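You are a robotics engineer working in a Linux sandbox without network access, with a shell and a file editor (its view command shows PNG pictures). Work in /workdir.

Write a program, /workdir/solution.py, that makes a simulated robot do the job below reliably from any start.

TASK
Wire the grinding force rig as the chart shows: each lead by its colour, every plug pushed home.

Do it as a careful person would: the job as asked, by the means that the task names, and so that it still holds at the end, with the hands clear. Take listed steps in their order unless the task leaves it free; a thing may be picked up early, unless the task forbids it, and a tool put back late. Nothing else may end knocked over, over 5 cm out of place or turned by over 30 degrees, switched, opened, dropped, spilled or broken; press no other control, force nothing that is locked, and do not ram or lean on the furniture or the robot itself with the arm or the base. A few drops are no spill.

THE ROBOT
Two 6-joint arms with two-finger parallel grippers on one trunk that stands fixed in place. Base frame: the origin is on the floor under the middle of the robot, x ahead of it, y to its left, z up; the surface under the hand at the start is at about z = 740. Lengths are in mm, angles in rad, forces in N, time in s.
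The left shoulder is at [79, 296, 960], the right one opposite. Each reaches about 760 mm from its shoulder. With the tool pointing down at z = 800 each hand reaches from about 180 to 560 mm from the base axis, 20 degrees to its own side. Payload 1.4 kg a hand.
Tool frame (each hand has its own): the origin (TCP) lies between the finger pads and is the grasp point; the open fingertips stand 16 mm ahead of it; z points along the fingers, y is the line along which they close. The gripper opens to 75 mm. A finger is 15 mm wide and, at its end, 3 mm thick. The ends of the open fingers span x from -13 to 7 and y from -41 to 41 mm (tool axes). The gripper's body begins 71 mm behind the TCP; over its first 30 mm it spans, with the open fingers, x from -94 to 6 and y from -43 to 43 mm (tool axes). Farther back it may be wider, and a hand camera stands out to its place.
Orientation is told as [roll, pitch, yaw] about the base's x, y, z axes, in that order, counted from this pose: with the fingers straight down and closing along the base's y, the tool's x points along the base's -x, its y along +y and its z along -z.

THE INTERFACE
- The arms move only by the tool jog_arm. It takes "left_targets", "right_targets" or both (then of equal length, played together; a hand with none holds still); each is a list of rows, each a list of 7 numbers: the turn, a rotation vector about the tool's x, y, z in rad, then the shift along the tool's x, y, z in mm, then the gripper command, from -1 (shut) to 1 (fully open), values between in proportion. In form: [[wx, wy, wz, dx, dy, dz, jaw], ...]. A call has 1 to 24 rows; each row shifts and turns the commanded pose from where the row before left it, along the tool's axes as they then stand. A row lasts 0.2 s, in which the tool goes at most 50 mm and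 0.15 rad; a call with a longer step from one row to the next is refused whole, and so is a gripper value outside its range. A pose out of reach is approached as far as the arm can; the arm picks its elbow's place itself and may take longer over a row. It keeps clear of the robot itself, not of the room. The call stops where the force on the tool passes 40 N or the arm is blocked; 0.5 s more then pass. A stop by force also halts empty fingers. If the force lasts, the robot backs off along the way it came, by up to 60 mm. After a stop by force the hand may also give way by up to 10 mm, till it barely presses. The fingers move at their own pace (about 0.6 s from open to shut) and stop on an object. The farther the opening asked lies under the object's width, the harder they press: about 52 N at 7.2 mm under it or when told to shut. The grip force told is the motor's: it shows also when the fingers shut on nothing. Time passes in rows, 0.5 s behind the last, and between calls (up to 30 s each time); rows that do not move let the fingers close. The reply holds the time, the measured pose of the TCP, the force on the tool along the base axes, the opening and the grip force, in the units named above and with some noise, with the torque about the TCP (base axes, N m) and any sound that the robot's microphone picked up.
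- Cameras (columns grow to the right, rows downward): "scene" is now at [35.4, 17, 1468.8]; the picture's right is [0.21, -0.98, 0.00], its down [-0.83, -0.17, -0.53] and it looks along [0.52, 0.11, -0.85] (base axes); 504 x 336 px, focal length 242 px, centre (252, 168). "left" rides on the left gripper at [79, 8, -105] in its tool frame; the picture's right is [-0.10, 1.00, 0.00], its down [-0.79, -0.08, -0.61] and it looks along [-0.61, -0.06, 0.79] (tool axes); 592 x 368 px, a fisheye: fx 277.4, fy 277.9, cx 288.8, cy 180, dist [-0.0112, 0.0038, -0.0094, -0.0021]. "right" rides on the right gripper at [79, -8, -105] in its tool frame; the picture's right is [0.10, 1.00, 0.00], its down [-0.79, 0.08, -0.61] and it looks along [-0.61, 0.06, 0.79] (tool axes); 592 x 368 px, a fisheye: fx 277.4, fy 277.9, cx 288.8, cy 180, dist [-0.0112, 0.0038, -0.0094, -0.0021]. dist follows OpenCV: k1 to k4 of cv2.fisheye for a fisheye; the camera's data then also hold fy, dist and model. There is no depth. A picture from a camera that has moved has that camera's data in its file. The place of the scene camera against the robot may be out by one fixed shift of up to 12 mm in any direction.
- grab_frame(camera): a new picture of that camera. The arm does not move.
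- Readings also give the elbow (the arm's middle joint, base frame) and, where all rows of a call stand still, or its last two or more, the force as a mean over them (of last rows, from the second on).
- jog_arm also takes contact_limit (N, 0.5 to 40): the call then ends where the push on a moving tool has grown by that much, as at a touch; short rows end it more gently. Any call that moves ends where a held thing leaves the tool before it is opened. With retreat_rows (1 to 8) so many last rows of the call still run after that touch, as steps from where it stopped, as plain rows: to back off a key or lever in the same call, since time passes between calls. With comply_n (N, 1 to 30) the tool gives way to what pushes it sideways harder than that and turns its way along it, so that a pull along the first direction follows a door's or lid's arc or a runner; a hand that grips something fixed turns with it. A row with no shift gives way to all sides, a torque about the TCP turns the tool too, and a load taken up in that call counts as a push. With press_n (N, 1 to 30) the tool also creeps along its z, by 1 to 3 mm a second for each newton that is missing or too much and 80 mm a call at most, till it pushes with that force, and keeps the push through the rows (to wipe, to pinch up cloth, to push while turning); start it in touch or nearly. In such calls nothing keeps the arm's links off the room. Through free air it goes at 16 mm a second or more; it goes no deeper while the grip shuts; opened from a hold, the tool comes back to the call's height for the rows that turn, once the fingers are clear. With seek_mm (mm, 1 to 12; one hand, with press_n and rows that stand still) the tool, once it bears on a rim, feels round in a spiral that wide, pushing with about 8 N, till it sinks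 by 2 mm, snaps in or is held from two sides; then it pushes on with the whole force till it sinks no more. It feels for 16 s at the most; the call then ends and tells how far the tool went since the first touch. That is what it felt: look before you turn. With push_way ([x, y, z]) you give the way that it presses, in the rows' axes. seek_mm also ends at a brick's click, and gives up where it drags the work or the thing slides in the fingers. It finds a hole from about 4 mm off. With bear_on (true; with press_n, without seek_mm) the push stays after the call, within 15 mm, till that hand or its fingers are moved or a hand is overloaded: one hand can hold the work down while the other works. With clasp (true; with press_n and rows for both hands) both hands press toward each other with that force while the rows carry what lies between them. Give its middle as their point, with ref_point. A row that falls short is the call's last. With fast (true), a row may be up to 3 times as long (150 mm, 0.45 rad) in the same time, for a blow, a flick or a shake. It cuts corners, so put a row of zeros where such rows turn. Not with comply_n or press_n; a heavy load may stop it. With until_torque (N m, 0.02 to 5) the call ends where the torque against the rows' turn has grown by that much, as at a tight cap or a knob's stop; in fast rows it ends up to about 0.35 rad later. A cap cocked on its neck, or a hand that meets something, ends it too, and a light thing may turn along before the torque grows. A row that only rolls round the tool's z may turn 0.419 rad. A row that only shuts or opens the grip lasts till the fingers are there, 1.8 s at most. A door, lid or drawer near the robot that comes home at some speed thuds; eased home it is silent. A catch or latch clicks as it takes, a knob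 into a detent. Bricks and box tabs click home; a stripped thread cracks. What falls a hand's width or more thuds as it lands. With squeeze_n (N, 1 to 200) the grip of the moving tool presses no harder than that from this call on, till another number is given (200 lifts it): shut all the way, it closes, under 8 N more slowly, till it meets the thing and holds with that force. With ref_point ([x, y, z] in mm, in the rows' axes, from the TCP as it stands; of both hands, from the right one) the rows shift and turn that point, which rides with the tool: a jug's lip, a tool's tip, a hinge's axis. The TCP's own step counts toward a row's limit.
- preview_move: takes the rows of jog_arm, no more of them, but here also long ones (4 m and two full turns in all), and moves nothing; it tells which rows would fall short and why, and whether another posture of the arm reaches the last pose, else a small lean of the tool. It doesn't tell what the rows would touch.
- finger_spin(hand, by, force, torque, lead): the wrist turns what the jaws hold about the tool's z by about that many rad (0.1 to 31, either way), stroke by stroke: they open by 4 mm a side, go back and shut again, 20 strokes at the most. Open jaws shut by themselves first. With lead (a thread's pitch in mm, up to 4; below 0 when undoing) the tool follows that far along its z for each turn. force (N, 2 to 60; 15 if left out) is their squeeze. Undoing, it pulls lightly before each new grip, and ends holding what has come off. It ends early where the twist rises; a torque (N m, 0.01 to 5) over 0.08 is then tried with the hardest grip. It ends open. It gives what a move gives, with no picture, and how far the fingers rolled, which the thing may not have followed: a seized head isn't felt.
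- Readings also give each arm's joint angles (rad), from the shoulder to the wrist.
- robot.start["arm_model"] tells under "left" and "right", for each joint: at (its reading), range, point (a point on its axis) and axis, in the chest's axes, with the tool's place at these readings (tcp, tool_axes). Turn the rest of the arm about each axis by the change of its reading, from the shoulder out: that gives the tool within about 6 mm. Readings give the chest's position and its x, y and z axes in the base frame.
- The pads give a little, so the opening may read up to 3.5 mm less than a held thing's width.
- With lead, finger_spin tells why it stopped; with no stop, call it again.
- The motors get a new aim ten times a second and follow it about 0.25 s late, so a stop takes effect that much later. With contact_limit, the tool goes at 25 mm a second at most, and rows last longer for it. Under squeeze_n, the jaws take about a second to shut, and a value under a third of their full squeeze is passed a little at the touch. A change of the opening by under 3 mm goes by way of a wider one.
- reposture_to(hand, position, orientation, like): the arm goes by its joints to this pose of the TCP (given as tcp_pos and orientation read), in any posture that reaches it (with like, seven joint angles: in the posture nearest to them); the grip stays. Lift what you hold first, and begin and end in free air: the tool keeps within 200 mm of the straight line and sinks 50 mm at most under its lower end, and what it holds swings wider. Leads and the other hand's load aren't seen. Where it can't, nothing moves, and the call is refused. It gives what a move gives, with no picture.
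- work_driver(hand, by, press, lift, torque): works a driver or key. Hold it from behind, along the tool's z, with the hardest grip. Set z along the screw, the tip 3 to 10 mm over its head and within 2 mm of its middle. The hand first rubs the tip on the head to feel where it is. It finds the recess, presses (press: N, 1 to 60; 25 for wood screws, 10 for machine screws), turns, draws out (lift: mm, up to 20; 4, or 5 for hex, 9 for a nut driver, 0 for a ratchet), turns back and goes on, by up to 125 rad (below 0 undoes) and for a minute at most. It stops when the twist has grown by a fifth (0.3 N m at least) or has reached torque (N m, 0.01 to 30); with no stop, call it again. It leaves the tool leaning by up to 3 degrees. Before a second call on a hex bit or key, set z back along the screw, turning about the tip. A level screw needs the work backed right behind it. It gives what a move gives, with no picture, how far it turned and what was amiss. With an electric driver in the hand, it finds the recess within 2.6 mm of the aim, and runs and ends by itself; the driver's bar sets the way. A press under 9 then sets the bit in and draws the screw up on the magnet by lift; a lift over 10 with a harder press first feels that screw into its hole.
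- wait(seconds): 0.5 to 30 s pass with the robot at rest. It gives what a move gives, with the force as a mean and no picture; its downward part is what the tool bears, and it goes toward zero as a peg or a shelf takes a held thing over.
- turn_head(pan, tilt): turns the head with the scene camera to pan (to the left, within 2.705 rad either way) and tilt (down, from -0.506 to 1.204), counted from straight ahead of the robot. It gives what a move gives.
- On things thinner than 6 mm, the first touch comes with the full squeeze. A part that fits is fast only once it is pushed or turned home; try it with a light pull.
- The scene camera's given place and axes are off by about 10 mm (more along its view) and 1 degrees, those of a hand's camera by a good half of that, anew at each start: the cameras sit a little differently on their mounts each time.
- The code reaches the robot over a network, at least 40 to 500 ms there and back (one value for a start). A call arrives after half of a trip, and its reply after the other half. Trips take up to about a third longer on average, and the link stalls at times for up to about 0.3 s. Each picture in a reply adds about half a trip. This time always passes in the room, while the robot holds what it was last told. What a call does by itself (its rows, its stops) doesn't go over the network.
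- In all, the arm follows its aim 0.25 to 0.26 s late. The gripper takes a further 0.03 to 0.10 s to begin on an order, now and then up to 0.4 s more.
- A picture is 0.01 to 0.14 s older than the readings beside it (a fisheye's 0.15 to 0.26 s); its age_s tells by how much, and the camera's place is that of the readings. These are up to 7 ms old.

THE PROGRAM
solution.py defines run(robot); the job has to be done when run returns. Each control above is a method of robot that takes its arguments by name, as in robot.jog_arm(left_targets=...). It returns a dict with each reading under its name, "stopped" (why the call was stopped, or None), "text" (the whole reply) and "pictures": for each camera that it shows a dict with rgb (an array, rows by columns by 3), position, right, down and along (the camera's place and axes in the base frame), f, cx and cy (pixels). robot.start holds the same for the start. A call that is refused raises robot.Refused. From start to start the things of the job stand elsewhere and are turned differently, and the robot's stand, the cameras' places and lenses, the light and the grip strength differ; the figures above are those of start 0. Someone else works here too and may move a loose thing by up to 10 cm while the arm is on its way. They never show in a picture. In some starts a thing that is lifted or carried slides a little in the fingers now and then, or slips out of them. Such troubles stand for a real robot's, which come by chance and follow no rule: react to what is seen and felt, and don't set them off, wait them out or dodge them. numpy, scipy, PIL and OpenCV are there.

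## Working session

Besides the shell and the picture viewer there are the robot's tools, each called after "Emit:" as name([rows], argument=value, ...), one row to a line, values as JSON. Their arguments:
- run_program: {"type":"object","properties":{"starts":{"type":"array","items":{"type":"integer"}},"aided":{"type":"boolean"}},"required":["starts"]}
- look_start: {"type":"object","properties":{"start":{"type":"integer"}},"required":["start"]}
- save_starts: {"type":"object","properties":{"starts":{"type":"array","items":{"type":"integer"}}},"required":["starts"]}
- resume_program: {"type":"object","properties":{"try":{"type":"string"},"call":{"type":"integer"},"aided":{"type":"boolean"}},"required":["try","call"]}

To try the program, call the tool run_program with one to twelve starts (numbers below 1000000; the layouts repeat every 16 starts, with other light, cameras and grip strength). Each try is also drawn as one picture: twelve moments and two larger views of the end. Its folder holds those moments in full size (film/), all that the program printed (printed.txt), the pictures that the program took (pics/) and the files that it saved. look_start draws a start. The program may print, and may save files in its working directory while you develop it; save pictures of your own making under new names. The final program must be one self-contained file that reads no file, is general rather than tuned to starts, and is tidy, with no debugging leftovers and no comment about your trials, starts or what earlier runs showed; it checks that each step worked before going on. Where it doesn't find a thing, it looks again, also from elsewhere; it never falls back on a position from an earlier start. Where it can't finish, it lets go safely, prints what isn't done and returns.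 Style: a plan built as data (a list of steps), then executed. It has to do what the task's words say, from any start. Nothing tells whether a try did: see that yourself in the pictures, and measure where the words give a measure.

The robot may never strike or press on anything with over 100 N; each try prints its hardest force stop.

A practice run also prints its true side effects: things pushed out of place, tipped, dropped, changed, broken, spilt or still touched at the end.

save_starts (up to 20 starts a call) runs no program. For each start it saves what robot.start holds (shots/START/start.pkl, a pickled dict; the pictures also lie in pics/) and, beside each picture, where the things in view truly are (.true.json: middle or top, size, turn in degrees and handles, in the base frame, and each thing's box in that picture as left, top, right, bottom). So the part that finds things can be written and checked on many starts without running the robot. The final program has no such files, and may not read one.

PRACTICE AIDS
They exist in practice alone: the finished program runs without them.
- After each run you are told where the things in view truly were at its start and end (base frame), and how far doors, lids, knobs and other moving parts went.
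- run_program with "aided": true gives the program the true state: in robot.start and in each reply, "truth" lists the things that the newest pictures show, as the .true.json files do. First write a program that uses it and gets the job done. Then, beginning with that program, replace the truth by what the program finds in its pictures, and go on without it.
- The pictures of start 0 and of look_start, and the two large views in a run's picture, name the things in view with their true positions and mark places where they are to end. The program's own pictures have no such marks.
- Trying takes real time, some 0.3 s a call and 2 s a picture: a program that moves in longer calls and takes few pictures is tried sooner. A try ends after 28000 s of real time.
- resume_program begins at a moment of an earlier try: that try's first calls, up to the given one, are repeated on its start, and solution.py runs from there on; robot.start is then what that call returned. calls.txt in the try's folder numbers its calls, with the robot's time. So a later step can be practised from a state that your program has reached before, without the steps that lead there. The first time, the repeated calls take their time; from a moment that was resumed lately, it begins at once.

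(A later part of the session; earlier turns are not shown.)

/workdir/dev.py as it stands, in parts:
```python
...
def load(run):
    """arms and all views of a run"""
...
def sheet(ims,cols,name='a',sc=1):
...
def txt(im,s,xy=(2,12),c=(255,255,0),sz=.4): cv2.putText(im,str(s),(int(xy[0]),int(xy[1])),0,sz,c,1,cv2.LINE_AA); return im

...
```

Emit:
run_program(starts=[20,46,47,48,49,51,53,56,57,58,60,77])

```text
start 20: the program ran to its end; ended at 638 s after 436 calls; force stops 0; side effects: none; picture: runs/057_start20/film.png
truly, at the start (base frame, mm): red lead middle [523.0, 335.0, 742.0]; red plug middle [565.0, 536.0, 746.0], turned -11.0 degrees; red plug middle [481.0, 135.0, 746.0], turned -12.0 degrees; green lead middle [419.0, 265.0, 742.0]; green plug middle [420.0, 469.0, 746.0], turned 0.0 degrees; green plug middle [418.0, 60.0, 746.0], turned 0.0 degrees; blue lead middle [354.0, 337.0, 742.0]; blue plug middle [392.0, 538.0, 746.0], turned -11.0 degrees; blue plug middle [315.0, 136.0, 746.0], turned -11.0 degrees; white lead middle [350.0, -122.0, 742.0]; white plug middle [343.0, 22.0, 746.0], turned 3.0 degrees; white plug middle [358.0, -267.0, 746.0], turned 3.0 degrees; yellow lead middle [385.0, -54.0, 742.0]; yellow plug middle [375.0, 90.0, 746.0], turned 4.0 degrees; yellow plug middle [394.0, -199.0, 746.0], turned 4.0 degrees; logger middle [576.0, -83.0, 782.0], turned -87.0 degrees
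truly, at the end (base frame, mm): red lead middle [523.0, 335.0, 742.0]; red plug middle [565.0, 536.0, 746.0], turned -11.0 degrees; red plug middle [481.0, 135.0, 746.0], turned -12.0 degrees; green lead middle [439.0, 214.0, 759.0]; green plug middle [548.0, 349.0, 781.0], turned -56.0 degrees; green plug middle [512.0, 114.0, 780.0], turned 91.0 degrees; blue lead middle [441.0, 248.0, 761.0]; blue plug middle [573.0, 312.0, 781.0], turned -59.0 degrees; blue plug middle [513.0, 204.0, 780.0], turned 92.0 degrees; white lead middle [425.0, -9.0, 772.0]; white plug middle [511.0, 43.0, 780.0], turned -89.0 degrees; white plug middle [499.0, -52.0, 781.0], turned 90.0 degrees; yellow lead middle [453.0, -209.0, 768.0]; yellow plug middle [502.0, -121.0, 780.0], turned -83.0 degrees; yellow plug middle [542.0, -255.0, 779.0], turned 109.0 degrees
PINNED red force plate
TROUBLE connect ('yellow',) socket OUT of the heat probe is not where it was
NOT DONE red force plate X
NOT DONE red amplifier B
real 856 cpu 33 pics 96

start 46: the program ran to its end; ended at 939 s after 603 calls; force stops 0; side effects: none; picture: runs/057_start46/film.png
truly, at the start (base frame, mm): red lead middle [465.0, 372.0, 742.0]; red plug middle [473.0, 576.0, 746.0], turned -2.0 degrees; red plug middle [457.0, 167.0, 746.0], turned -2.0 degrees; green lead middle [483.0, 296.0, 742.0]; green plug middle [503.0, 500.0, 746.0], turned -6.0 degrees; green plug middle [463.0, 93.0, 746.0], turned -6.0 degrees; blue lead middle [393.0, 287.0, 742.0]; blue plug middle [380.0, 492.0, 746.0], turned 4.0 degrees; blue plug middle [406.0, 83.0, 746.0], turned 4.0 degrees; white lead middle [470.0, -188.0, 742.0]; white plug middle [482.0, -44.0, 746.0], turned -4.0 degrees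; white plug middle [459.0, -333.0, 746.0], turned -5.0 degrees; yellow lead middle [445.0, -119.0, 742.0]; yellow plug middle [462.0, 25.0, 746.0], turned -6.0 degrees; yellow plug middle [429.0, -263.0, 746.0], turned -6.0 degrees; force plate middle [597.0, 388.0, 789.0], turned -98.0 degrees
truly, at the end (base frame, mm): red lead middle [434.0, 314.0, 757.0]; red plug middle [533.0, 442.0, 779.0], turned -91.0 degrees; red plug middle [495.0, 179.0, 779.0], turned 99.0 degrees; green lead middle [428.0, 268.0, 759.0]; green plug middle [526.0, 396.0, 780.0], turned -91.0 degrees; green plug middle [496.0, 135.0, 779.0], turned 94.0 degrees; blue lead middle [402.0, 285.0, 758.0]; blue plug middle [521.0, 352.0, 779.0], turned -89.0 degrees; blue plug middle [493.0, 224.0, 779.0], turned 97.0 degrees; white lead middle [422.0, -2.0, 771.0]; white plug middle [499.0, 64.0, 780.0], turned -87.0 degrees; white plug middle [501.0, -50.0, 780.0], turned 89.0 degrees; yellow lead middle [421.0, -197.0, 769.0]; yellow plug middle [497.0, -120.0, 779.0], turned -92.0 degrees; yellow plug middle [491.0, -261.0, 779.0], turned 97.0 degrees
TROUBLE connect ('white',) the white plug is not seen where it was
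real 1225 cpu 44 pics 119

start 47: the program ran to its end; ended at 579 s after 468 calls; force stops 0; side effects: none; picture: runs/057_start47/film.png
truly, at the start (base frame, mm): red lead middle [414.0, 251.0, 742.0]; red plug middle [408.0, 456.0, 746.0], turned 2.0 degrees; red plug middle [420.0, 47.0, 746.0], turned 2.0 degrees; green lead middle [298.0, 135.0, 744.0]; green plug middle [255.0, 326.0, 747.0], turned 23.0 degrees; green plug middle [305.0, -67.0, 746.0], turned 4.0 degrees; blue lead middle [307.0, 298.0, 742.0]; blue plug middle [342.0, 497.0, 746.0], turned -9.0 degrees; blue plug middle [254.0, 101.0, 746.0], turned -12.0 degrees; white lead middle [299.0, -100.0, 742.0]; white plug middle [318.0, 42.0, 746.0], turned -10.0 degrees; white plug middle [266.0, -242.0, 746.0], turned -10.0 degrees; yellow lead middle [359.0, -178.0, 742.0]; yellow plug middle [403.0, -40.0, 746.0], turned -18.0 degrees; yellow plug middle [316.0, -316.0, 746.0], turned -18.0 degrees; logger middle [522.0, -129.0, 782.0], turned -94.0 degrees
truly, at the end (base frame, mm): red lead middle [384.0, 226.0, 757.0]; red plug middle [500.0, 344.0, 779.0], turned -66.0 degrees; red plug middle [460.0, 131.0, 779.0], turned 95.0 degrees; green lead middle [391.0, 183.0, 761.0]; green plug middle [514.0, 301.0, 780.0], turned -70.0 degrees; green plug middle [460.0, 85.0, 779.0], turned 95.0 degrees; blue lead middle [388.0, 214.0, 760.0]; blue plug middle [527.0, 258.0, 779.0], turned -71.0 degrees; blue plug middle [459.0, 175.0, 780.0], turned 95.0 degrees; white lead middle [377.0, -42.0, 768.0]; white plug middle [461.0, 16.0, 779.0], turned -84.0 degrees; white plug middle [450.0, -88.0, 780.0], turned 87.0 degrees; yellow lead middle [380.0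, -240.0, 767.0]; yellow plug middle [444.0, -158.0, 779.0], turned -89.0 degrees; yellow plug middle [457.0, -306.0, 779.0], turned 103.0 degrees
real 924 cpu 30 pics 101

start 48: the program ran to its end; ended at 600 s after 509 calls; force stops 0; side effects: none; picture: runs/057_start48/film.png
truly, at the start (base frame, mm): red lead middle [459.0, 341.0, 742.0]; red plug middle [459.0, 546.0, 746.0], turned 0.0 degrees; red plug middle [459.0, 136.0, 746.0], turned 0.0 degrees; green lead middle [328.0, 187.0, 742.0]; green plug middle [307.0, 390.0, 746.0], turned 4.0 degrees; green plug middle [345.0, -16.0, 746.0], turned 6.0 degrees; blue lead middle [339.0, 290.0, 744.0]; blue plug middle [382.0, 482.0, 746.0], turned 0.0 degrees; blue plug middle [305.0, 99.0, 746.0], turned 6.0 degrees; white lead middle [439.0, -79.0, 750.0]; white plug middle [423.0, 65.0, 746.0], turned 6.0 degrees; white plug middle [454.0, -223.0, 747.0], turned 5.0 degrees; yellow lead middle [452.0, -172.0, 742.0]; yellow plug middle [447.0, -27.0, 746.0], turned 2.0 degrees; yellow plug middle [458.0, -317.0, 746.0], turned 2.0 degrees; heat probe middle [554.0, -262.0, 803.0], turned -104.0 degrees
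truly, at the end (base frame, mm): red lead middle [434.0, 309.0, 757.0]; red plug middle [543.0, 435.0, 779.0], turned -88.0 degrees; red plug middle [484.0, 171.0, 779.0], turned 98.0 degrees; green lead middle [430.0, 259.0, 768.0]; green plug middle [539.0, 391.0, 779.0], turned -89.0 degrees; green plug middle [488.0, 126.0, 779.0], turned 100.0 degrees; blue lead middle [404.0, 281.0, 758.0]; blue plug middle [534.0, 346.0, 779.0], turned -91.0 degrees; blue plug middle [482.0, 216.0, 780.0], turned 95.0 degrees; white lead middle [409.0, 0.0, 779.0]; white plug middle [493.0, 56.0, 780.0], turned -86.0 degrees; white plug middle [480.0, -50.0, 780.0], turned -85.0 degrees; yellow lead middle [412.0, -190.0, 767.0]; yellow plug middle [486.0, -119.0, 779.0], turned -80.0 degrees; yellow plug middle [491.0, -246.0, 779.0], turned 79.0 degrees
real 967 cpu 37 pics 103

start 49: the program ran to its end; ended at 750 s after 477 calls; force stops 0; side effects: none; picture: runs/057_start49/film.png
truly, at the start (base frame, mm): red lead middle [427.0, 315.0, 742.0]; red plug middle [432.0, 519.0, 746.0], turned -1.0 degrees; red plug middle [422.0, 110.0, 746.0], turned -1.0 degrees; green lead middle [379.0, 282.0, 742.0]; green plug middle [395.0, 486.0, 746.0], turned -4.0 degrees; green plug middle [364.0, 77.0, 746.0], turned -4.0 degrees; blue lead middle [292.0, 309.0, 742.0]; blue plug middle [285.0, 514.0, 746.0], turned 2.0 degrees; blue plug middle [299.0, 104.0, 746.0], turned 2.0 degrees; white lead middle [438.0, -154.0, 742.0]; white plug middle [418.0, -11.0, 746.0], turned 8.0 degrees; white plug middle [459.0, -298.0, 746.0], turned 8.0 degrees; yellow lead middle [345.0, -163.0, 742.0]; yellow plug middle [335.0, -19.0, 746.0], turned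 4.0 degrees; yellow plug middle [355.0, -307.0, 746.0], turned 4.0 degrees; logger middle [536.0, -85.0, 782.0], turned -90.0 degrees
truly, at the end (base frame, mm): red lead middle [419.0, 321.0, 758.0]; red plug middle [528.0, 440.0, 780.0], turned -106.0 degrees; red plug middle [466.0, 178.0, 779.0], turned 86.0 degrees; green lead middle [407.0, 279.0, 760.0]; green plug middle [513.0, 398.0, 780.0], turned -106.0 degrees; green plug middle [461.0, 133.0, 780.0], turned 85.0 degrees; blue lead middle [381.0, 298.0, 758.0]; blue plug middle [497.0, 356.0, 779.0], turned -103.0 degrees; blue plug middle [473.0, 221.0, 779.0], turned 87.0 degrees; white lead middle [380.0, -3.0, 770.0]; white plug middle [450.0, 63.0, 780.0], turned -98.0 degrees; white plug middle [461.0, -50.0, 780.0], turned 90.0 degrees; yellow lead middle [408.0, -195.0, 766.0]; yellow plug middle [461.0, -121.0, 780.0], turned -89.0 degrees; yellow plug middle [500.0, -240.0, 779.0], turned 86.0 degrees; worn cup wheel middle [376.0, -890.0, 760.0], turned -90.0 degrees
real 986 cpu 37 pics 99

start 51: the program ran to its end; ended at 595 s after 505 calls; force stops 0; side effects: none; picture: runs/057_start51/film.png
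truly, at the start (base frame, mm): red lead middle [442.0, 271.0, 742.0]; red plug middle [450.0, 476.0, 746.0], turned -2.0 degrees; red plug middle [434.0, 67.0, 746.0], turned -2.0 degrees; green lead middle [390.0, 301.0, 742.0]; green plug middle [404.0, 505.0, 746.0], turned -4.0 degrees; green plug middle [376.0, 97.0, 746.0], turned -4.0 degrees; blue lead middle [274.0, 222.0, 742.0]; blue plug middle [241.0, 424.0, 746.0], turned 9.0 degrees; blue plug middle [307.0, 20.0, 746.0], turned 9.0 degrees; white lead middle [339.0, -137.0, 746.0]; white plug middle [358.0, 6.0, 746.0], turned -8.0 degrees; white plug middle [319.0, -281.0, 746.0], turned -8.0 degrees; yellow lead middle [358.0, -255.0, 742.0]; yellow plug middle [356.0, -111.0, 746.0], turned 1.0 degrees; yellow plug middle [359.0, -400.0, 746.0], turned 1.0 degrees; logger middle [521.0, -132.0, 782.0], turned -97.0 degrees
truly, at the end (base frame, mm): red lead middle [378.0, 240.0, 759.0]; red plug middle [485.0, 359.0, 780.0], turned -83.0 degrees; red plug middle [460.0, 132.0, 780.0], turned 89.0 degrees; green lead middle [378.0, 195.0, 761.0]; green plug middle [489.0, 314.0, 780.0], turned -82.0 degrees; green plug middle [458.0, 88.0, 780.0], turned 89.0 degrees; blue lead middle [370.0, 216.0, 761.0]; blue plug middle [494.0, 269.0, 780.0], turned -82.0 degrees; blue plug middle [463.0, 177.0, 780.0], turned 86.0 degrees; white lead middle [375.0, -30.0, 774.0]; white plug middle [454.0, 17.0, 780.0], turned -91.0 degrees; white plug middle [451.0, -88.0, 780.0], turned 83.0 degrees; yellow lead middle [366.0, -214.0, 766.0]; yellow plug middle [442.0, -157.0, 779.0], turned -89.0 degrees; yellow plug middle [445.0, -271.0, 779.0], turned 79.0 degrees
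real 892 cpu 37 pics 106

start 53: the program ran to its end; ended at 760 s after 607 calls; force stops 3, the hardest at 40 N; side effects: none; picture: runs/057_start53/film.png
truly, at the start (base frame, mm): red lead middle [469.0, 192.0, 742.0]; red plug middle [469.0, 396.0, 746.0], turned 0.0 degrees; red plug middle [469.0, -13.0, 746.0], turned 0.0 degrees; green lead middle [339.0, 17.0, 744.0]; green plug middle [296.0, 213.0, 747.0], turned 19.0 degrees; green plug middle [366.0, -184.0, 746.0], turned 11.0 degrees; blue lead middle [366.0, 200.0, 742.0]; blue plug middle [407.0, 397.0, 746.0], turned -10.0 degrees; blue plug middle [296.0, 9.0, 746.0], turned -20.0 degrees; white lead middle [496.0, -350.0, 742.0]; white plug middle [485.0, -205.0, 746.0], turned 5.0 degrees; white plug middle [508.0, -494.0, 746.0], turned 5.0 degrees; yellow lead middle [355.0, -251.0, 742.0]; yellow plug middle [320.0, -110.0, 746.0], turned 14.0 degrees; yellow plug middle [389.0, -391.0, 746.0], turned 14.0 degrees; amplifier middle [600.0, -22.0, 782.0], turned -84.0 degrees
truly, at the end (base frame, mm): red lead middle [424.0, 127.0, 758.0]; red plug middle [523.0, 265.0, 779.0], turned -77.0 degrees; red plug middle [491.0, 2.0, 779.0], turned 98.0 degrees; green lead middle [429.0, 81.0, 764.0]; green plug middle [529.0, 221.0, 779.0], turned -79.0 degrees; green plug middle [496.0, -42.0, 780.0], turned 93.0 degrees; blue lead middle [406.0, 107.0, 758.0]; blue plug middle [535.0, 176.0, 779.0], turned -79.0 degrees; blue plug middle [487.0, 47.0, 780.0], turned 95.0 degrees; white lead middle [439.0, -188.0, 768.0]; white plug middle [503.0, -113.0, 779.0], turned -79.0 degrees; white plug middle [524.0, -223.0, 780.0], turned 97.0 degrees; yellow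 lead middle [457.0, -361.0, 768.0]; yellow plug middle [530.0, -293.0, 780.0], turned -82.0 degrees; yellow plug middle [539.0, -403.0, 780.0], turned 88.0 degrees
TROUBLE connect ('yellow',) the yellow plug has turned in the fingers
TROUBLE connect ('green',) the left arm was stopped: stopped in row 3 (left hand): the force on the tool passed its limit at 40 N (the readings are from after the stop); the commanded pose is now the measured one
TROUBLE connect ('green',) the left arm was stopped: stopped in row 3 (left hand): the force on the tool passed its limit at 40 N (the readings are from after the stop); the commanded pose is now the measured one
real 1115 cpu 55 pics 123

start 56: the program ran to its end; ended at 601 s after 464 calls; force stops 1, the hardest at 40 N; side effects: none; picture: runs/057_start56/film.png
truly, at the start (base frame, mm): red lead middle [425.0, 214.0, 742.0]; red plug middle [432.0, 419.0, 746.0], turned -2.0 degrees; red plug middle [417.0, 10.0, 746.0], turned -2.0 degrees; green lead middle [389.0, 137.0, 742.0]; green plug middle [381.0, 341.0, 746.0], turned 2.0 degrees; green plug middle [397.0, -68.0, 746.0], turned 2.0 degrees; blue lead middle [310.0, 71.0, 742.0]; blue plug middle [308.0, 276.0, 746.0], turned 1.0 degrees; blue plug middle [312.0, -134.0, 746.0], turned 0.0 degrees; white lead middle [431.0, -297.0, 742.0]; white plug middle [425.0, -152.0, 746.0], turned 2.0 degrees; white plug middle [436.0, -442.0, 746.0], turned 2.0 degrees; yellow lead middle [339.0, -280.0, 742.0]; yellow plug middle [367.0, -138.0, 746.0], turned -11.0 degrees; yellow plug middle [310.0, -422.0, 746.0], turned -11.0 degrees; logger middle [556.0, -230.0, 782.0], turned -87.0 degrees
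truly, at the end (base frame, mm): red lead middle [372.0, 141.0, 758.0]; red plug middle [439.0, 283.0, 779.0], turned -69.0 degrees; red plug middle [481.0, 31.0, 780.0], turned 90.0 degrees; green lead middle [376.0, 95.0, 760.0]; green plug middle [449.0, 239.0, 779.0], turned -74.0 degrees; green plug middle [480.0, -14.0, 780.0], turned 89.0 degrees; blue lead middle [366.0, 110.0, 759.0]; blue plug middle [458.0, 195.0, 779.0], turned -74.0 degrees; blue plug middle [482.0, 76.0, 779.0], turned 95.0 degrees; white lead middle [402.0, -151.0, 767.0]; white plug middle [478.0, -84.0, 779.0], turned -87.0 degrees; white plug middle [479.0, -198.0, 780.0], turned 94.0 degrees; yellow lead middle [422.0, -353.0, 766.0]; yellow plug middle [482.0, -268.0, 779.0], turned -82.0 degrees; yellow plug middle [502.0, -405.0, 779.0], turned 103.0 degrees
real 861 cpu 29 pics 100

start 57: the program ran to its end; ended at 876 s after 522 calls; force stops 0; side effects: none; picture: runs/057_start57/film.png
truly, at the start (base frame, mm): red lead middle [440.0, 238.0, 742.0]; red plug middle [429.0, 442.0, 746.0], turned 3.0 degrees; red plug middle [450.0, 33.0, 746.0], turned 3.0 degrees; green lead middle [289.0, 149.0, 742.0]; green plug middle [263.0, 352.0, 746.0], turned 7.0 degrees; green plug middle [314.0, -54.0, 746.0], turned 7.0 degrees; blue lead middle [348.0, 265.0, 742.0]; blue plug middle [305.0, 466.0, 746.0], turned 12.0 degrees; blue plug middle [390.0, 65.0, 746.0], turned 12.0 degrees; white lead middle [422.0, -195.0, 742.0]; white plug middle [413.0, -51.0, 746.0], turned 4.0 degrees; white plug middle [432.0, -339.0, 746.0], turned 4.0 degrees; yellow lead middle [403.0, -282.0, 742.0]; yellow plug middle [361.0, -143.0, 746.0], turned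 17.0 degrees; yellow plug middle [444.0, -420.0, 746.0], turned 16.0 degrees; heat probe middle [532.0, -319.0, 803.0], turned -100.0 degrees
truly, at the end (base frame, mm): red lead middle [393.0, 240.0, 758.0]; red plug middle [507.0, 367.0, 780.0], turned -70.0 degrees; red plug middle [463.0, 135.0, 780.0], turned 93.0 degrees; green lead middle [399.0, 199.0, 765.0]; green plug middle [521.0, 324.0, 779.0], turned -68.0 degrees; green plug middle [462.0, 90.0, 780.0], turned 92.0 degrees; blue lead middle [395.0, 226.0, 759.0]; blue plug middle [536.0, 282.0, 780.0], turned -69.0 degrees; blue plug middle [463.0, 180.0, 780.0], turned 92.0 degrees; white lead middle [378.0, -40.0, 766.0]; white plug middle [462.0, 20.0, 780.0], turned -84.0 degrees; white plug middle [446.0, -97.0, 780.0], turned 89.0 degrees; yellow lead middle [383.0, -246.0, 767.0]; yellow plug middle [443.0, -167.0, 779.0], turned -85.0 degrees; yellow plug middle [468.0, -307.0, 780.0], turned 82.0 degrees
real 1134 cpu 40 pics 109

start 58: the program ran to its end; ended at 607 s after 515 calls; force stops 0; side effects: none; picture: runs/057_start58/film.png
truly, at the start (base frame, mm): red lead middle [448.0, 226.0, 744.0]; red plug middle [448.0, 432.0, 746.0], turned -6.0 degrees; red plug middle [457.0, 21.0, 746.0], turned 0.0 degrees; green lead middle [454.0, 316.0, 742.0]; green plug middle [495.0, 516.0, 746.0], turned -10.0 degrees; green plug middle [423.0, 115.0, 746.0], turned -10.0 degrees; blue lead middle [295.0, 154.0, 742.0]; blue plug middle [296.0, 358.0, 746.0], turned 1.0 degrees; blue plug middle [262.0, -49.0, 746.0], turned -17.0 degrees; white lead middle [354.0, -152.0, 742.0]; white plug middle [350.0, -7.0, 746.0], turned 2.0 degrees; white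 plug middle [357.0, -297.0, 746.0], turned 1.0 degrees; yellow lead middle [303.0, -80.0, 742.0]; yellow plug middle [304.0, 65.0, 746.0], turned 0.0 degrees; yellow plug middle [302.0, -224.0, 746.0], turned 0.0 degrees; logger middle [620.0, -148.0, 782.0], turned -89.0 degrees
truly, at the end (base frame, mm): red lead middle [434.0, 242.0, 759.0]; red plug middle [535.0, 371.0, 780.0], turned -85.0 degrees; red plug middle [496.0, 106.0, 779.0], turned 96.0 degrees; green lead middle [438.0, 199.0, 758.0]; green plug middle [536.0, 326.0, 779.0], turned -85.0 degrees; green plug middle [498.0, 61.0, 779.0], turned 98.0 degrees; blue lead middle [410.0, 210.0, 759.0]; blue plug middle [536.0, 281.0, 779.0], turned -86.0 degrees; blue plug middle [493.0, 151.0, 780.0], turned 95.0 degrees; white lead middle [449.0, -83.0, 770.0]; white plug middle [502.0, -9.0, 780.0], turned -85.0 degrees; white plug middle [544.0, -115.0, 780.0], turned 92.0 degrees; yellow lead middle [467.0, -244.0, 770.0]; yellow plug middle [546.0, -185.0, 780.0], turned -85.0 degrees; yellow plug middle [547.0, -290.0, 780.0], turned 94.0 degrees
real 965 cpu 41 pics 106

start 60: the program ran to its end; ended at 671 s after 478 calls; force stops 0; side effects: none; picture: runs/057_start60/film.png
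truly, at the start (base frame, mm): red lead middle [482.0, 223.0, 742.0]; red plug middle [501.0, 427.0, 746.0], turned -5.0 degrees; red plug middle [464.0, 19.0, 746.0], turned -5.0 degrees; green lead middle [399.0, 138.0, 742.0]; green plug middle [326.0, 325.0, 746.0], turned 24.0 degrees; green plug middle [435.0, -63.0, 746.0], turned 6.0 degrees; blue lead middle [394.0, 247.0, 744.0]; blue plug middle [400.0, 450.0, 746.0], turned -4.0 degrees; blue plug middle [376.0, 43.0, 746.0], turned -8.0 degrees; white lead middle [472.0, -335.0, 742.0]; white plug middle [460.0, -191.0, 746.0], turned 5.0 degrees; white plug middle [484.0, -479.0, 746.0], turned 5.0 degrees; yellow lead middle [334.0, -269.0, 742.0]; yellow plug middle [321.0, -124.0, 746.0], turned 5.0 degrees; yellow plug middle [346.0, -413.0, 746.0], turned 5.0 degrees; logger middle [590.0, -239.0, 782.0], turned -87.0 degrees
truly, at the end (base frame, mm): red lead middle [408.0, 118.0, 758.0]; red plug middle [515.0, 248.0, 779.0], turned -69.0 degrees; red plug middle [485.0, 17.0, 780.0], turned 96.0 degrees; green lead middle [413.0, 80.0, 764.0]; green plug middle [528.0, 205.0, 779.0], turned -69.0 degrees; green plug middle [488.0, -28.0, 780.0], turned 95.0 degrees; blue lead middle [406.0, 103.0, 759.0]; blue plug middle [540.0, 162.0, 779.0], turned -70.0 degrees; blue plug middle [481.0, 62.0, 780.0], turned 97.0 degrees; white lead middle [428.0, -172.0, 767.0]; white plug middle [493.0, -98.0, 779.0], turned -81.0 degrees; white plug middle [513.0, -209.0, 779.0], turned 98.0 degrees; yellow lead middle [445.0, -330.0, 766.0]; yellow plug middle [517.0, -278.0, 780.0], turned -84.0 degrees; yellow plug middle [529.0, -377.0, 779.0], turned 73.0 degrees
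real 952 cpu 32 pics 100

start 77: the program ran to its end; ended at 698 s after 551 calls; force stops 0; side effects: none; picture: runs/057_start77/film.png
truly, at the start (base frame, mm): red lead middle [439.0, 369.0, 742.0]; red plug middle [445.0, 574.0, 746.0], turned -2.0 degrees; red plug middle [433.0, 165.0, 746.0], turned -2.0 degrees; green lead middle [337.0, 218.0, 742.0]; green plug middle [381.0, 417.0, 746.0], turned -12.0 degrees; green plug middle [293.0, 18.0, 746.0], turned -12.0 degrees; blue lead middle [236.0, 218.0, 742.0]; blue plug middle [242.0, 423.0, 746.0], turned -1.0 degrees; blue plug middle [231.0, 13.0, 746.0], turned -2.0 degrees; white lead middle [394.0, -63.0, 742.0]; white plug middle [407.0, 81.0, 746.0], turned -5.0 degrees; white plug middle [382.0, -207.0, 746.0], turned -5.0 degrees; yellow lead middle [316.0, -102.0, 742.0]; yellow plug middle [357.0, 37.0, 746.0], turned -16.0 degrees; yellow plug middle [276.0, -241.0, 746.0], turned -16.0 degrees; amplifier middle [558.0, 145.0, 782.0], turned -92.0 degrees
truly, at the end (base frame, mm): red lead middle [364.0, 273.0, 760.0]; red plug middle [467.0, 398.0, 779.0], turned -62.0 degrees; red plug middle [454.0, 185.0, 779.0], turned 93.0 degrees; green lead middle [375.0, 232.0, 761.0]; green plug middle [488.0, 359.0, 779.0], turned -59.0 degrees; green plug middle [452.0, 139.0, 780.0], turned 91.0 degrees; blue lead middle [377.0, 264.0, 762.0]; blue plug middle [509.0, 319.0, 780.0], turned -63.0 degrees; blue plug middle [456.0, 229.0, 779.0], turned 93.0 degrees; white lead middle [395.0, -5.0, 770.0]; white plug middle [450.0, 70.0, 780.0], turned -92.0 degrees; white plug middle [487.0, -43.0, 780.0], turned 93.0 degrees; yellow lead middle [445.0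, -189.0, 765.0]; yellow plug middle [490.0, -113.0, 780.0], turned -84.0 degrees; yellow plug middle [541.0, -230.0, 779.0], turned 82.0 degrees; worn cup wheel middle [376.0, -890.0, 760.0], turned -90.0 degrees
   ASTRAY [  4.     3.88 -24.29] [226.68  26.17 794.07] 414
TROUBLE connect ('blue',) the left arm did not get to [227.  26. 794.]
   ASTRAY [  4.88   4.99 -24.62] [227.16  26.56 794.07] 418
TROUBLE connect ('blue',) the left arm did not get to [227.  27. 794.]
real 1057 cpu 41 pics 115
```

```bash
cd /workdir; cp -r src src_v5; for d in runs/057_*; do echo $d snaps $(grep -c "heard: .*snap" $d/trace.txt) thuds $(grep -c thud $d/trace.txt) stops $(grep -c "! .*stopped" $d/trace.txt) tb $(grep -c Traceback $d/trace.txt); done; grep -v "   lag" runs/057_start53/trace.txt | grep -B9 -A5 "! .*stopped\|has turned" | cut -c1-330; echo ======; grep -v "   lag" runs/057_start56/trace.txt | grep -B6 -A3 "! .*stopped" | cut -c1-250
```

```text
runs/057_start20 snaps 8 thuds 0 stops 0 tb 0
runs/057_start46 snaps 10 thuds 0 stops 0 tb 0
runs/057_start47 snaps 10 thuds 0 stops 1 tb 0
runs/057_start48 snaps 10 thuds 0 stops 0 tb 0
runs/057_start49 snaps 10 thuds 0 stops 2 tb 0
runs/057_start51 snaps 10 thuds 0 stops 0 tb 0
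runs/057_start53 snaps 10 thuds 0 stops 6 tb 0
runs/057_start56 snaps 10 thuds 0 stops 1 tb 0
runs/057_start57 snaps 10 thuds 0 stops 0 tb 0
runs/057_start58 snaps 10 thuds 0 stops 0 tb 0
runs/057_start60 snaps 10 thuds 0 stops 0 tb 0
runs/057_start77 snaps 10 thuds 0 stops 0 tb 0
   ring [ 0.   -0.05 -0.43] [ 0.34 -2.84  0.  ]
   hold -7.0 -5.5 0.79
   ring score 0.54
   ring [-0.01  0.05 -0.44] [-0.4  -0.07  0.  ]
   before [-4.74  0.12  0.57] 11.8
   in [ 0.99  0.4  -1.06] 11.8
   push 6 [ 5.96  1.11 -3.78] 11.8
   push 8.5 [ 8.73  1.13 -3.3 ] 11.8
      ! 88 heard: snap
      ! 88 stopped in row 8 (right hand): the arm was blocked; the commanded pose is now the measured one
   push 10.5 [10.44 -0.08 -5.26] 11.8
   rest [10.49 -0.78 -4.99] 11.8
   seated white 0.82 -0.5
white ('logger', 'FORCE') [ 406.68 -343.43  746.  ] -84 0.8155836 call 98 pic 33
   clutter [np.int64(0), np.int64(0), np.int64(0)] 1200.0 False
--
   ring [-0.01 -0.06 -1.64] [-1.07 -2.48  0.  ]
   hold -6.0 -4.5 1.09
   ring score 0.41
   ring [ 0.    0.04 -2.07] [-1.19  1.77  0.  ]
   before [-4.88  0.37  0.75] 11.8
   in [ 3.29  0.04 -0.32] 11.8
   push 6 [ 6.4  -0.66  3.4 ] 11.8
   push 8.5 [ 7.14 -0.7   2.22] 11.8
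   push 10.5 [ 7.38 -0.44  2.39] 11.8
      ! 247 stopped in row 8 (right hand): the arm was blocked; the commanded pose is now the measured one
   push 12 [-5.42 -0.88 -8.94] 11.8
   rest [3.36 0.24 2.81] 11.8
   out [-17.21   0.29  -3.8 ] 11.8
   hold 0.0 4.5 1.16
   ring score 0.01
   hold -0.25 0.25 1.57
   ring score 0.18
   ring [-0.01 -0.07  0.8 ] [-0.33 -3.13  0.  ]
connect yellow: the yellow plug has turned in the fingers
yellow ('heat probe', 'OUT') [ 404.51 -392.8   746.  ] -75 0.7682575 call 264 pic 61
   clutter [np.int64(0), np.int64(0), np.int64(0)] 97.75156 False
   near 3.1 -0.5 -0.6 0.80258507
   down 0 0 2.8 -2 [-2.   0.4  6.8] [-18.27   2.54 -10.11] 0.4
   hold 0.5 0.25 3.02
--
   ring score 0.32
   ring [ 0.    0.02 -1.97] [-0.63  1.14  0.  ]
   hold -0.25 0.25 0.99
   ring score 0.38
   ring [ 0.01  0.05 -1.45] [-0.55  2.26  0.  ]
   before [-4.42  0.63 -0.14] 11.8
   in [ 3.8  -0.15 -0.22] 11.8
   push 6 [12.98 -0.22  2.71] 11.8
      ! 294 heard: snap
      ! 294 stopped in row 8 (right hand): the arm was blocked; the commanded pose is now the measured one
   push 8.5 [15.65 -0.23  0.78] 11.8
   rest [15.7   0.43  1.05] 11.8
   seated yellow 1.0 -0.26
yellow ('logger', 'HEAT') [ 313.16 -248.92  746.  ] 127 0.7775847 call 302 pic 68
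   clutter [np.int64(0), np.int64(0), np.int64(0)] 72.98162 False
--
      ! 499 heard: snap
   push 8.5 [14.45 -3.05  0.61] 11.8
   rest [10.4   1.35 -0.46] 11.8
   seated green 0.65 -0.4
green ('force plate', 'Y') [295.71 253.23 746.  ] 114 0.69461113 call 505 pic 103
   clutter [np.int64(0), np.int64(0), np.int64(0)] 40.61109 False
   SHIFT green (np.float64(77.57719361793724), Pinch(cost=np.float64(60.0), spot=array([295.71, 253.23, 746.  ]), yaw=np.float64(1.992881500314608), reach=0.0, grasp=Grasp(yaw=np.float64(-1.148711153275185), pitch=0.0, roll=0, opening=26)), array([325.71, 268.23, 746.  ]), Grasp(yaw=np.float64(-1.9487111532751848), pitch=0.0, ro
   down 0 0 6.6 1 [-2.6  0.  10.3] [ 1.08 -6.6  -4.39] 1.5
   width 11.8
      ! 519 stopped in row 3 (left hand): the force on the tool passed its limit at 40 N (the readings are from after the stop); the commanded pose is now the measured one
connect green: the left arm was stopped: stopped in row 3 (left hand): the force on the tool passed its limit at 40 N (the readings are from after the stop); the commanded pose is now the measured one
      ! 521 stopped in row 5 (left hand): the force on the tool passed its limit at 40 N (the readings are from after the stop); the commanded pose is now the measured one
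green ('force plate', 'Y') [303.22 250.87 746.  ] 108 0.70910335 call 524 pic 106
   clutter [np.int64(0), np.int64(0), np.int64(0)] 34.73494 False
   SHIFT green (np.float64(104.0450628377042), Pinch(cost=np.float64(72.25), spot=array([320.32, 204.99, 746.  ]), yaw=np.float64(1.9308055683746925), reach=49.0, grasp=Grasp(yaw=np.float64(-1.2107870852151006), pitch=0.0, roll=0, opening=28)), array([296.73, 188.17, 746.  ]), Grasp(yaw=np.float64(-2.4107870852151008), pitch=0.0
   down 0 0 5.9 1 [-0.3  0.9  6.3] [-3.36  0.34 -8.07] 1.2
   width 2.0
      ! 538 stopped in row 3 (left hand): the force on the tool passed its limit at 40 N (the readings are from after the stop); the commanded pose is now the measured one
connect green: the left arm was stopped: stopped in row 3 (left hand): the force on the tool passed its limit at 40 N (the readings are from after the stop); the commanded pose is now the measured one
green ('force plate', 'Y') [311.74 250.83 746.  ] 102 0.7183854 call 544 pic 109
   clutter [np.int64(0), np.int64(0), np.int64(0)] 41.484276 False
   SHIFT green (np.float64(71.95246451533801), Pinch(cost=np.float64(60.0), spot=array([311.74, 250.83, 746.  ]), yaw=np.float64(1.7769949576916337), reach=0.0, grasp=Grasp(yaw=np.float64(-1.3645976958981585), pitch=0.0, roll=0, opening=26)), array([311.74, 250.83, 746.  ]), Grasp(yaw=np.float64(-2.1645976958981583), pitch=0.0, 
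   down 0 0 6.1 1 [-1.8 -0.8  9.1] [-1.01  2.87 -7.06] 0.9
======
   rest [11.57  0.43  0.45] 11.7
   seated red 0.71 -0.56
red ('force plate', 'X') [412.84 363.38 746.  ] 72 0.7546672 call 173 pic 48
   clutter [np.int64(0), np.int64(0), np.int64(0)] 1200.0 False
   near 6.1 -2.2 0.7 0.8056224
   down 0 0 2.2 -2 [-4.2 -2.3 10.3] [ 2.1  -1.06 -6.65] 1.4
      ! 183 stopped in row 1 (left hand): the force on the tool passed its limit at 40 N (the readings are from after the stop); the commanded pose is now the measured one
   down 0 0 2.7 -2 [-2.9 -0.9  6.9] [ 0.57 -0.7  -5.61] 1.4
   hold 2.5 3.25 2.69
   hold 0.0 0.25 2.7
```

View /workdir/runs/057_start53/film.png

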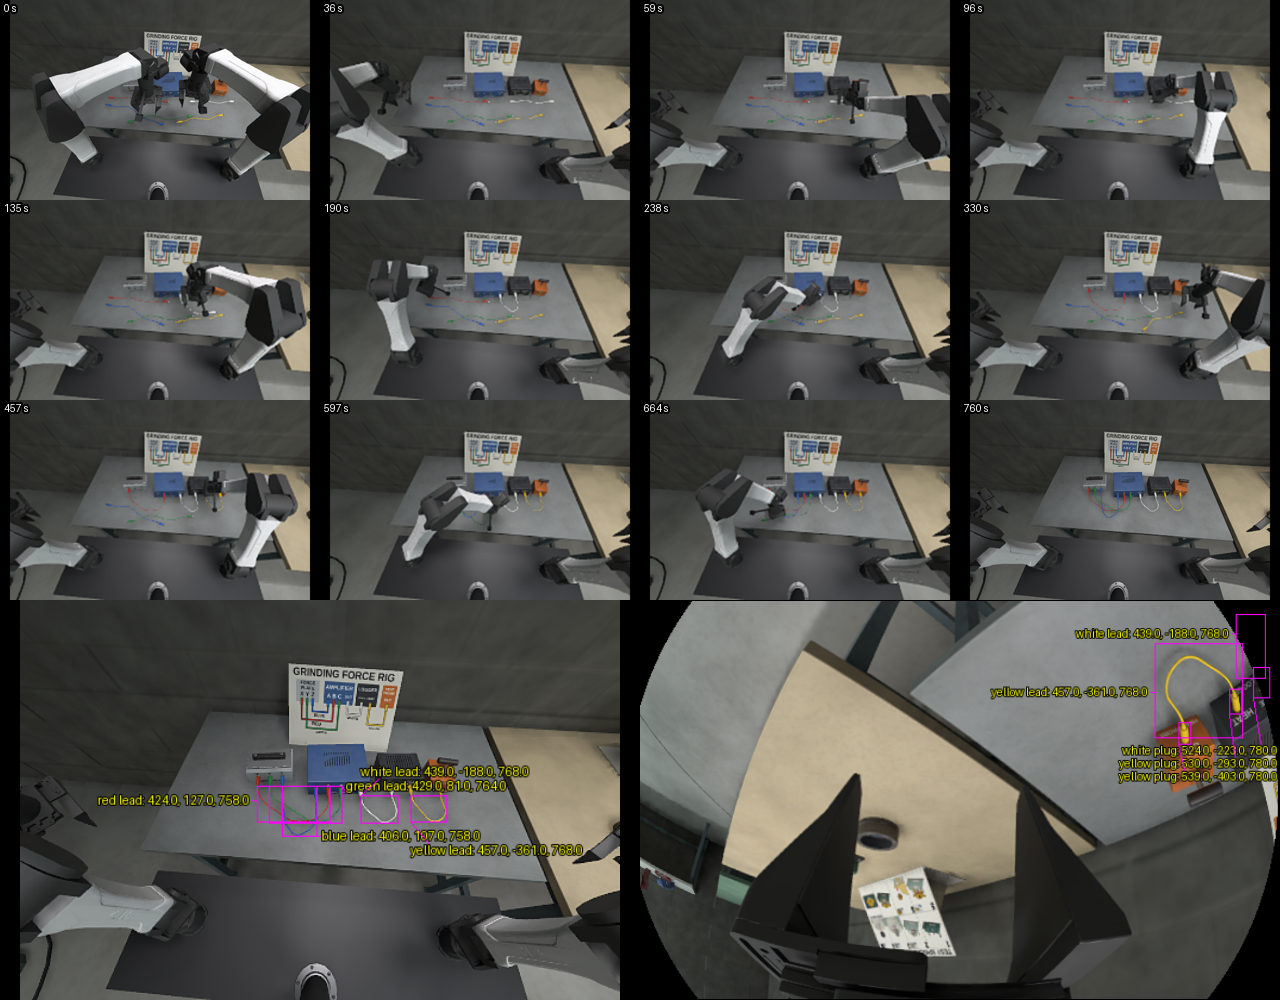

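```bash
cd /workdir && grep -v "   lag" runs/057_start53/trace.txt | sed -n 5,32p | cut -c1-200; echo; grep -h "   hold" runs/057*/trace.txt runs/035*/trace.txt | awk '{m=($2<0?-$2:$2); n=($3<0?-$3:$3); if(n>m)m=n; c[int(m)]++} END{for(k=0;k<8;k++)print k,c[k]}'; for d in runs/057* runs/035*; do echo $d $(grep "   hold" $d/trace.txt | awk '{m=($2<0?-$2:$2); n=($3<0?-$3:$3); if(n>m)m=n; if(m>=4) printf "(%s %s %s) ",$2,$3,$4}'); done; grep -h "   down" runs/057*/trace.txt | awk '{c[int($4+10)-10]++} END{for(k=-3;k<10;k++)print k,c[k]}'; python3 - <<'E'
import pickle
log,_=pickle.load(open('/workdir/runs/057_start53/log.pkl','rb'))
print([(k,l[2]) for k,l in enumerate(log) if 24<k<66])
E
```

```text
white ('amplifier', 'OUT') [ 482.08 -203.08  746.  ] 95 0.81550133 call 54 pic 25
   clutter [np.int64(0), np.int64(0), np.int64(0)] 1200.0 False
   near 1.1 -0.6 -0.1 0.6027815
   down 0 0 0.5 -2 [-2.3  0.2  4.3] [ 0.91  0.49 -4.67] 0.7
   down 0 0 0.8 -2 [ 1.5 -0.8  3.3] [-5.89 -0.62 -7.36] 0.7
   hold -0.25 0.5 0.88
   hold 1.0 -0.25 1.03
   ring score 0.47
   ring [ 0.   -0.05 -0.43] [ 0.34 -2.84  0.  ]
   hold -7.0 -5.5 0.79
   ring score 0.54
   ring [-0.01  0.05 -0.44] [-0.4  -0.07  0.  ]
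   before [-4.74  0.12  0.57] 11.8
   in [ 0.99  0.4  -1.06] 11.8
   push 6 [ 5.96  1.11 -3.78] 11.8
   push 8.5 [ 8.73  1.13 -3.3 ] 11.8
      ! 88 heard: snap
      ! 88 stopped in row 8 (right hand): the arm was blocked; the commanded pose is now the measured one
   push 10.5 [10.44 -0.08 -5.26] 11.8
   rest [10.49 -0.78 -4.99] 11.8
   seated white 0.82 -0.5
white ('logger', 'FORCE') [ 406.68 -343.43  746.  ] -84 0.8155836 call 98 pic 33
   clutter [np.int64(0), np.int64(0), np.int64(0)] 1200.0 False
   near 5.2 1.5 1.2 0.63108456
   down 0 0 2.3 -2 [-1.4  0.6  5.1] [ -4.81   0.56 -10.14] 0.0
   hold -0.25 -0.25 1.26
   hold 0.0 0.25 0.87
   ring score 0.55

0 598
1 95
2 22
3 8
4 5
5 1
6 1
7 1
runs/057_start20 (-4.0 -3.75 3.19) (-5.0 0.0 1.93)
runs/057_start46
runs/057_start47
runs/057_start48
runs/057_start49
runs/057_start51
runs/057_start53 (-7.0 -5.5 0.79) (-6.0 -4.5 1.09) (0.0 4.5 1.16)
runs/057_start56
runs/057_start57
runs/057_start58
runs/057_start60
runs/057_start77
runs/035_start32 (2.75 4.0 2.8)
runs/035_start33
runs/035_start35
runs/035_start37
runs/035_start41
runs/035_start42
runs/035_start43
runs/035_start44
runs/035_start45 (4.25 4.25 1.19) (4.75 4.75 2.78)
runs/035_start50
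runs/035_start54
runs/035_start55
-3 
-2 
-1 2
0 18
1 49
2 45
3 38
4 11
5 11
6 3
7 5
8 1
9 
[(25, 'look_down/examine'), (26, 'take/connect'), (27, 'take/connect'), (28, 'sight_socket/plug_in'), (29, 'sight_socket/plug_in'), (30, 'plug_in/connect'), (31, 'look_down/examine'), (32, 'look_down/find'), (33, 'look_down/examine'), (34, 'take/connect'), (35, 'take/connect'), (36, 'sight_socket/plug_in'), (37, 'sight_socket/plug_in'), (38, 'plug_in/connect'), (39, 'look_down/examine'), (40, 'look_down/examine'), (41, 'take/connect'), (42, 'take/connect'), (43, 'sight_socket/plug_in'), (44, 'sight_socket/plug_in'), (45, 'plug_in/connect'), (46, 'look_down/examine'), (47, 'look_down/examine'), (48, 'take/connect'), (49, 'take/connect'), (50, 'sight_socket/plug_in'), (51, 'sight_socket/plug_in'), (52, 'plug_in/connect'), (53, 'look_down/examine'), (54, 'take/connect'), (55, 'take/connect'), (56, 'sight_socket/plug_in'), (57, 'sight_socket/plug_in'), (58, 'push_home/plug_in'), (59, 'sight_socket/plug_in'), (60, 'sight_socket/plug_in'), (61, 'look_down/examine'), (62, 'take/connect'), (63, 'take/connect'), (64, 'sight_socket/plug_in'), (65, 'sight_socket/plug_in')]
```

```bash
cd /workdir && cat > t_hz.py <<'E'
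from dev import *
run=sys.argv[1]; ks=[int(x) for x in sys.argv[2].split(',')]
d=f'runs/{run}'
fs=[f for f in sorted(glob.glob(d+'/pics/*.png'),key=lambda f:int(os.path.basename(f).split('_')[0])) if not os.path.basename(f).startswith('000_')]
ims=[]
for k in ks:
    im=cv2.imread(fs[k])[::-1,::-1,::-1][115:245,245:365]
    ims.append(txt(cv2.resize(np.ascontiguousarray(im),None,fx=3,fy=3,interpolation=cv2.INTER_CUBIC),k,sz=.7,xy=(3,22)))
sheet(ims,4)
E
python3 t_hz.py 057_start53 27,28,29,55,56,57,59,60; grep -v "   lag" runs/057_start53/trace.txt | grep -A14 "^yellow ('heat probe" | head -16 | cut -c1-150;  grep -v "   lag" runs/057_start20/trace.txt | grep -B8 -A12 "hold -4.0\|hold -5.0"| cut -c1-150
```

```text
yellow ('heat probe', 'OUT') [ 387.65 -388.74  746.  ] -77 0.7722149 call 215 pic 53
   clutter [np.int64(0), np.int64(0), np.int64(0)] 102.07193 False
   near 4.6 0.5 0.1 0.8022509
   down 0 0 2.7 -2 [-2.7  0.9  7.6] [-3.22  0.81 -9.28] 0.9
   hold 0.0 0.5 3.09
   hold 0.0 0.0 2.0
   ring score 0.33
   ring [-0.01 -0.06 -1.64] [-1.07 -2.48  0.  ]
   hold -6.0 -4.5 1.09
   ring score 0.41
   ring [ 0.    0.04 -2.07] [-1.19  1.77  0.  ]
   before [-4.88  0.37  0.75] 11.8
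   in [ 3.29  0.04 -0.32] 11.8
   push 6 [ 6.4  -0.66  3.4 ] 11.8
   push 8.5 [ 7.14 -0.7   2.22] 11.8
--
   rest [10.49  0.16  0.77] 11.7
   seated green 0.76 -0.19
yellow ('heat probe', 'OUT') [ 392.65 -196.5   746.  ] -85 0.7364053 call 128 pic 37
   clutter [np.int64(0), np.int64(0), np.int64(0)] 1200.0 False
yellow ('logger', 'HEAT') [374.07  91.5  746.  ] 93 0.73902 call 130 pic 38
   clutter [np.int64(0), np.int64(0), np.int64(0)] 57.412468 False
   near 5.1 -0.6 2.2 0.7692195
   down 0 0 8.3 4 [-0.9 -0.4  0.7] [-3.03 -2.16 -6.28] 0.4
   hold -4.0 -3.75 3.19
   hold 0.0 0.0 2.91
   ring score 0.56
   ring [ 0.   -0.03  0.1 ] [ 0.36 -2.07  0.  ]
   hold 0.25 0.0 2.67
   ring score 0.59
   ring [-0.    0.02  0.06] [ 0.05 -0.32  0.  ]
   before [-4.52 -0.05 -0.5 ] 11.7
   in [2.21 0.61 0.7 ] 11.7
   push 6 [8.   0.25 1.98] 11.7
      ! 158 heard: snap
   push 8.5 [13.07  0.46  2.15] 11.7
   rest [10.74  0.84  1.03] 11.7
   seated yellow 0.94 -0.52
yellow ('heat probe', 'OUT') [ 392.27 -279.19  746.  ] -53 0.7775102 call 166 pic 45
   clutter [np.int64(0), np.int64(0), np.int64(0)] 1200.0 False
   near 6.0 1.3 1.4 0.79362345
   down 0 0 4.1 -2 [-5.3  2.1 11.3] [ 1.54  3.3  -9.36] 0.4
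   hold -1.0 1.75 2.69
   hold -5.0 0.0 1.93
   ring score 0.32
   ring [ 0.01 -0.03  0.15] [ 0.54 -1.47  0.  ]
   hold 0.0 0.5 1.94
   ring score 0.11
   hold 0.0 0.0 2.29
   ring score 0.14
   hold 0.0 -0.25 2.03
   ring score 0.14
connect yellow: socket OUT of the heat probe is not where it was
   relocate heat probe
   moved [0.86 0.97 0.  ]
yellow ('heat probe', 'OUT') [ 395.55 -279.83  746.  ] -52 0.7746294 call 206 pic 55
```

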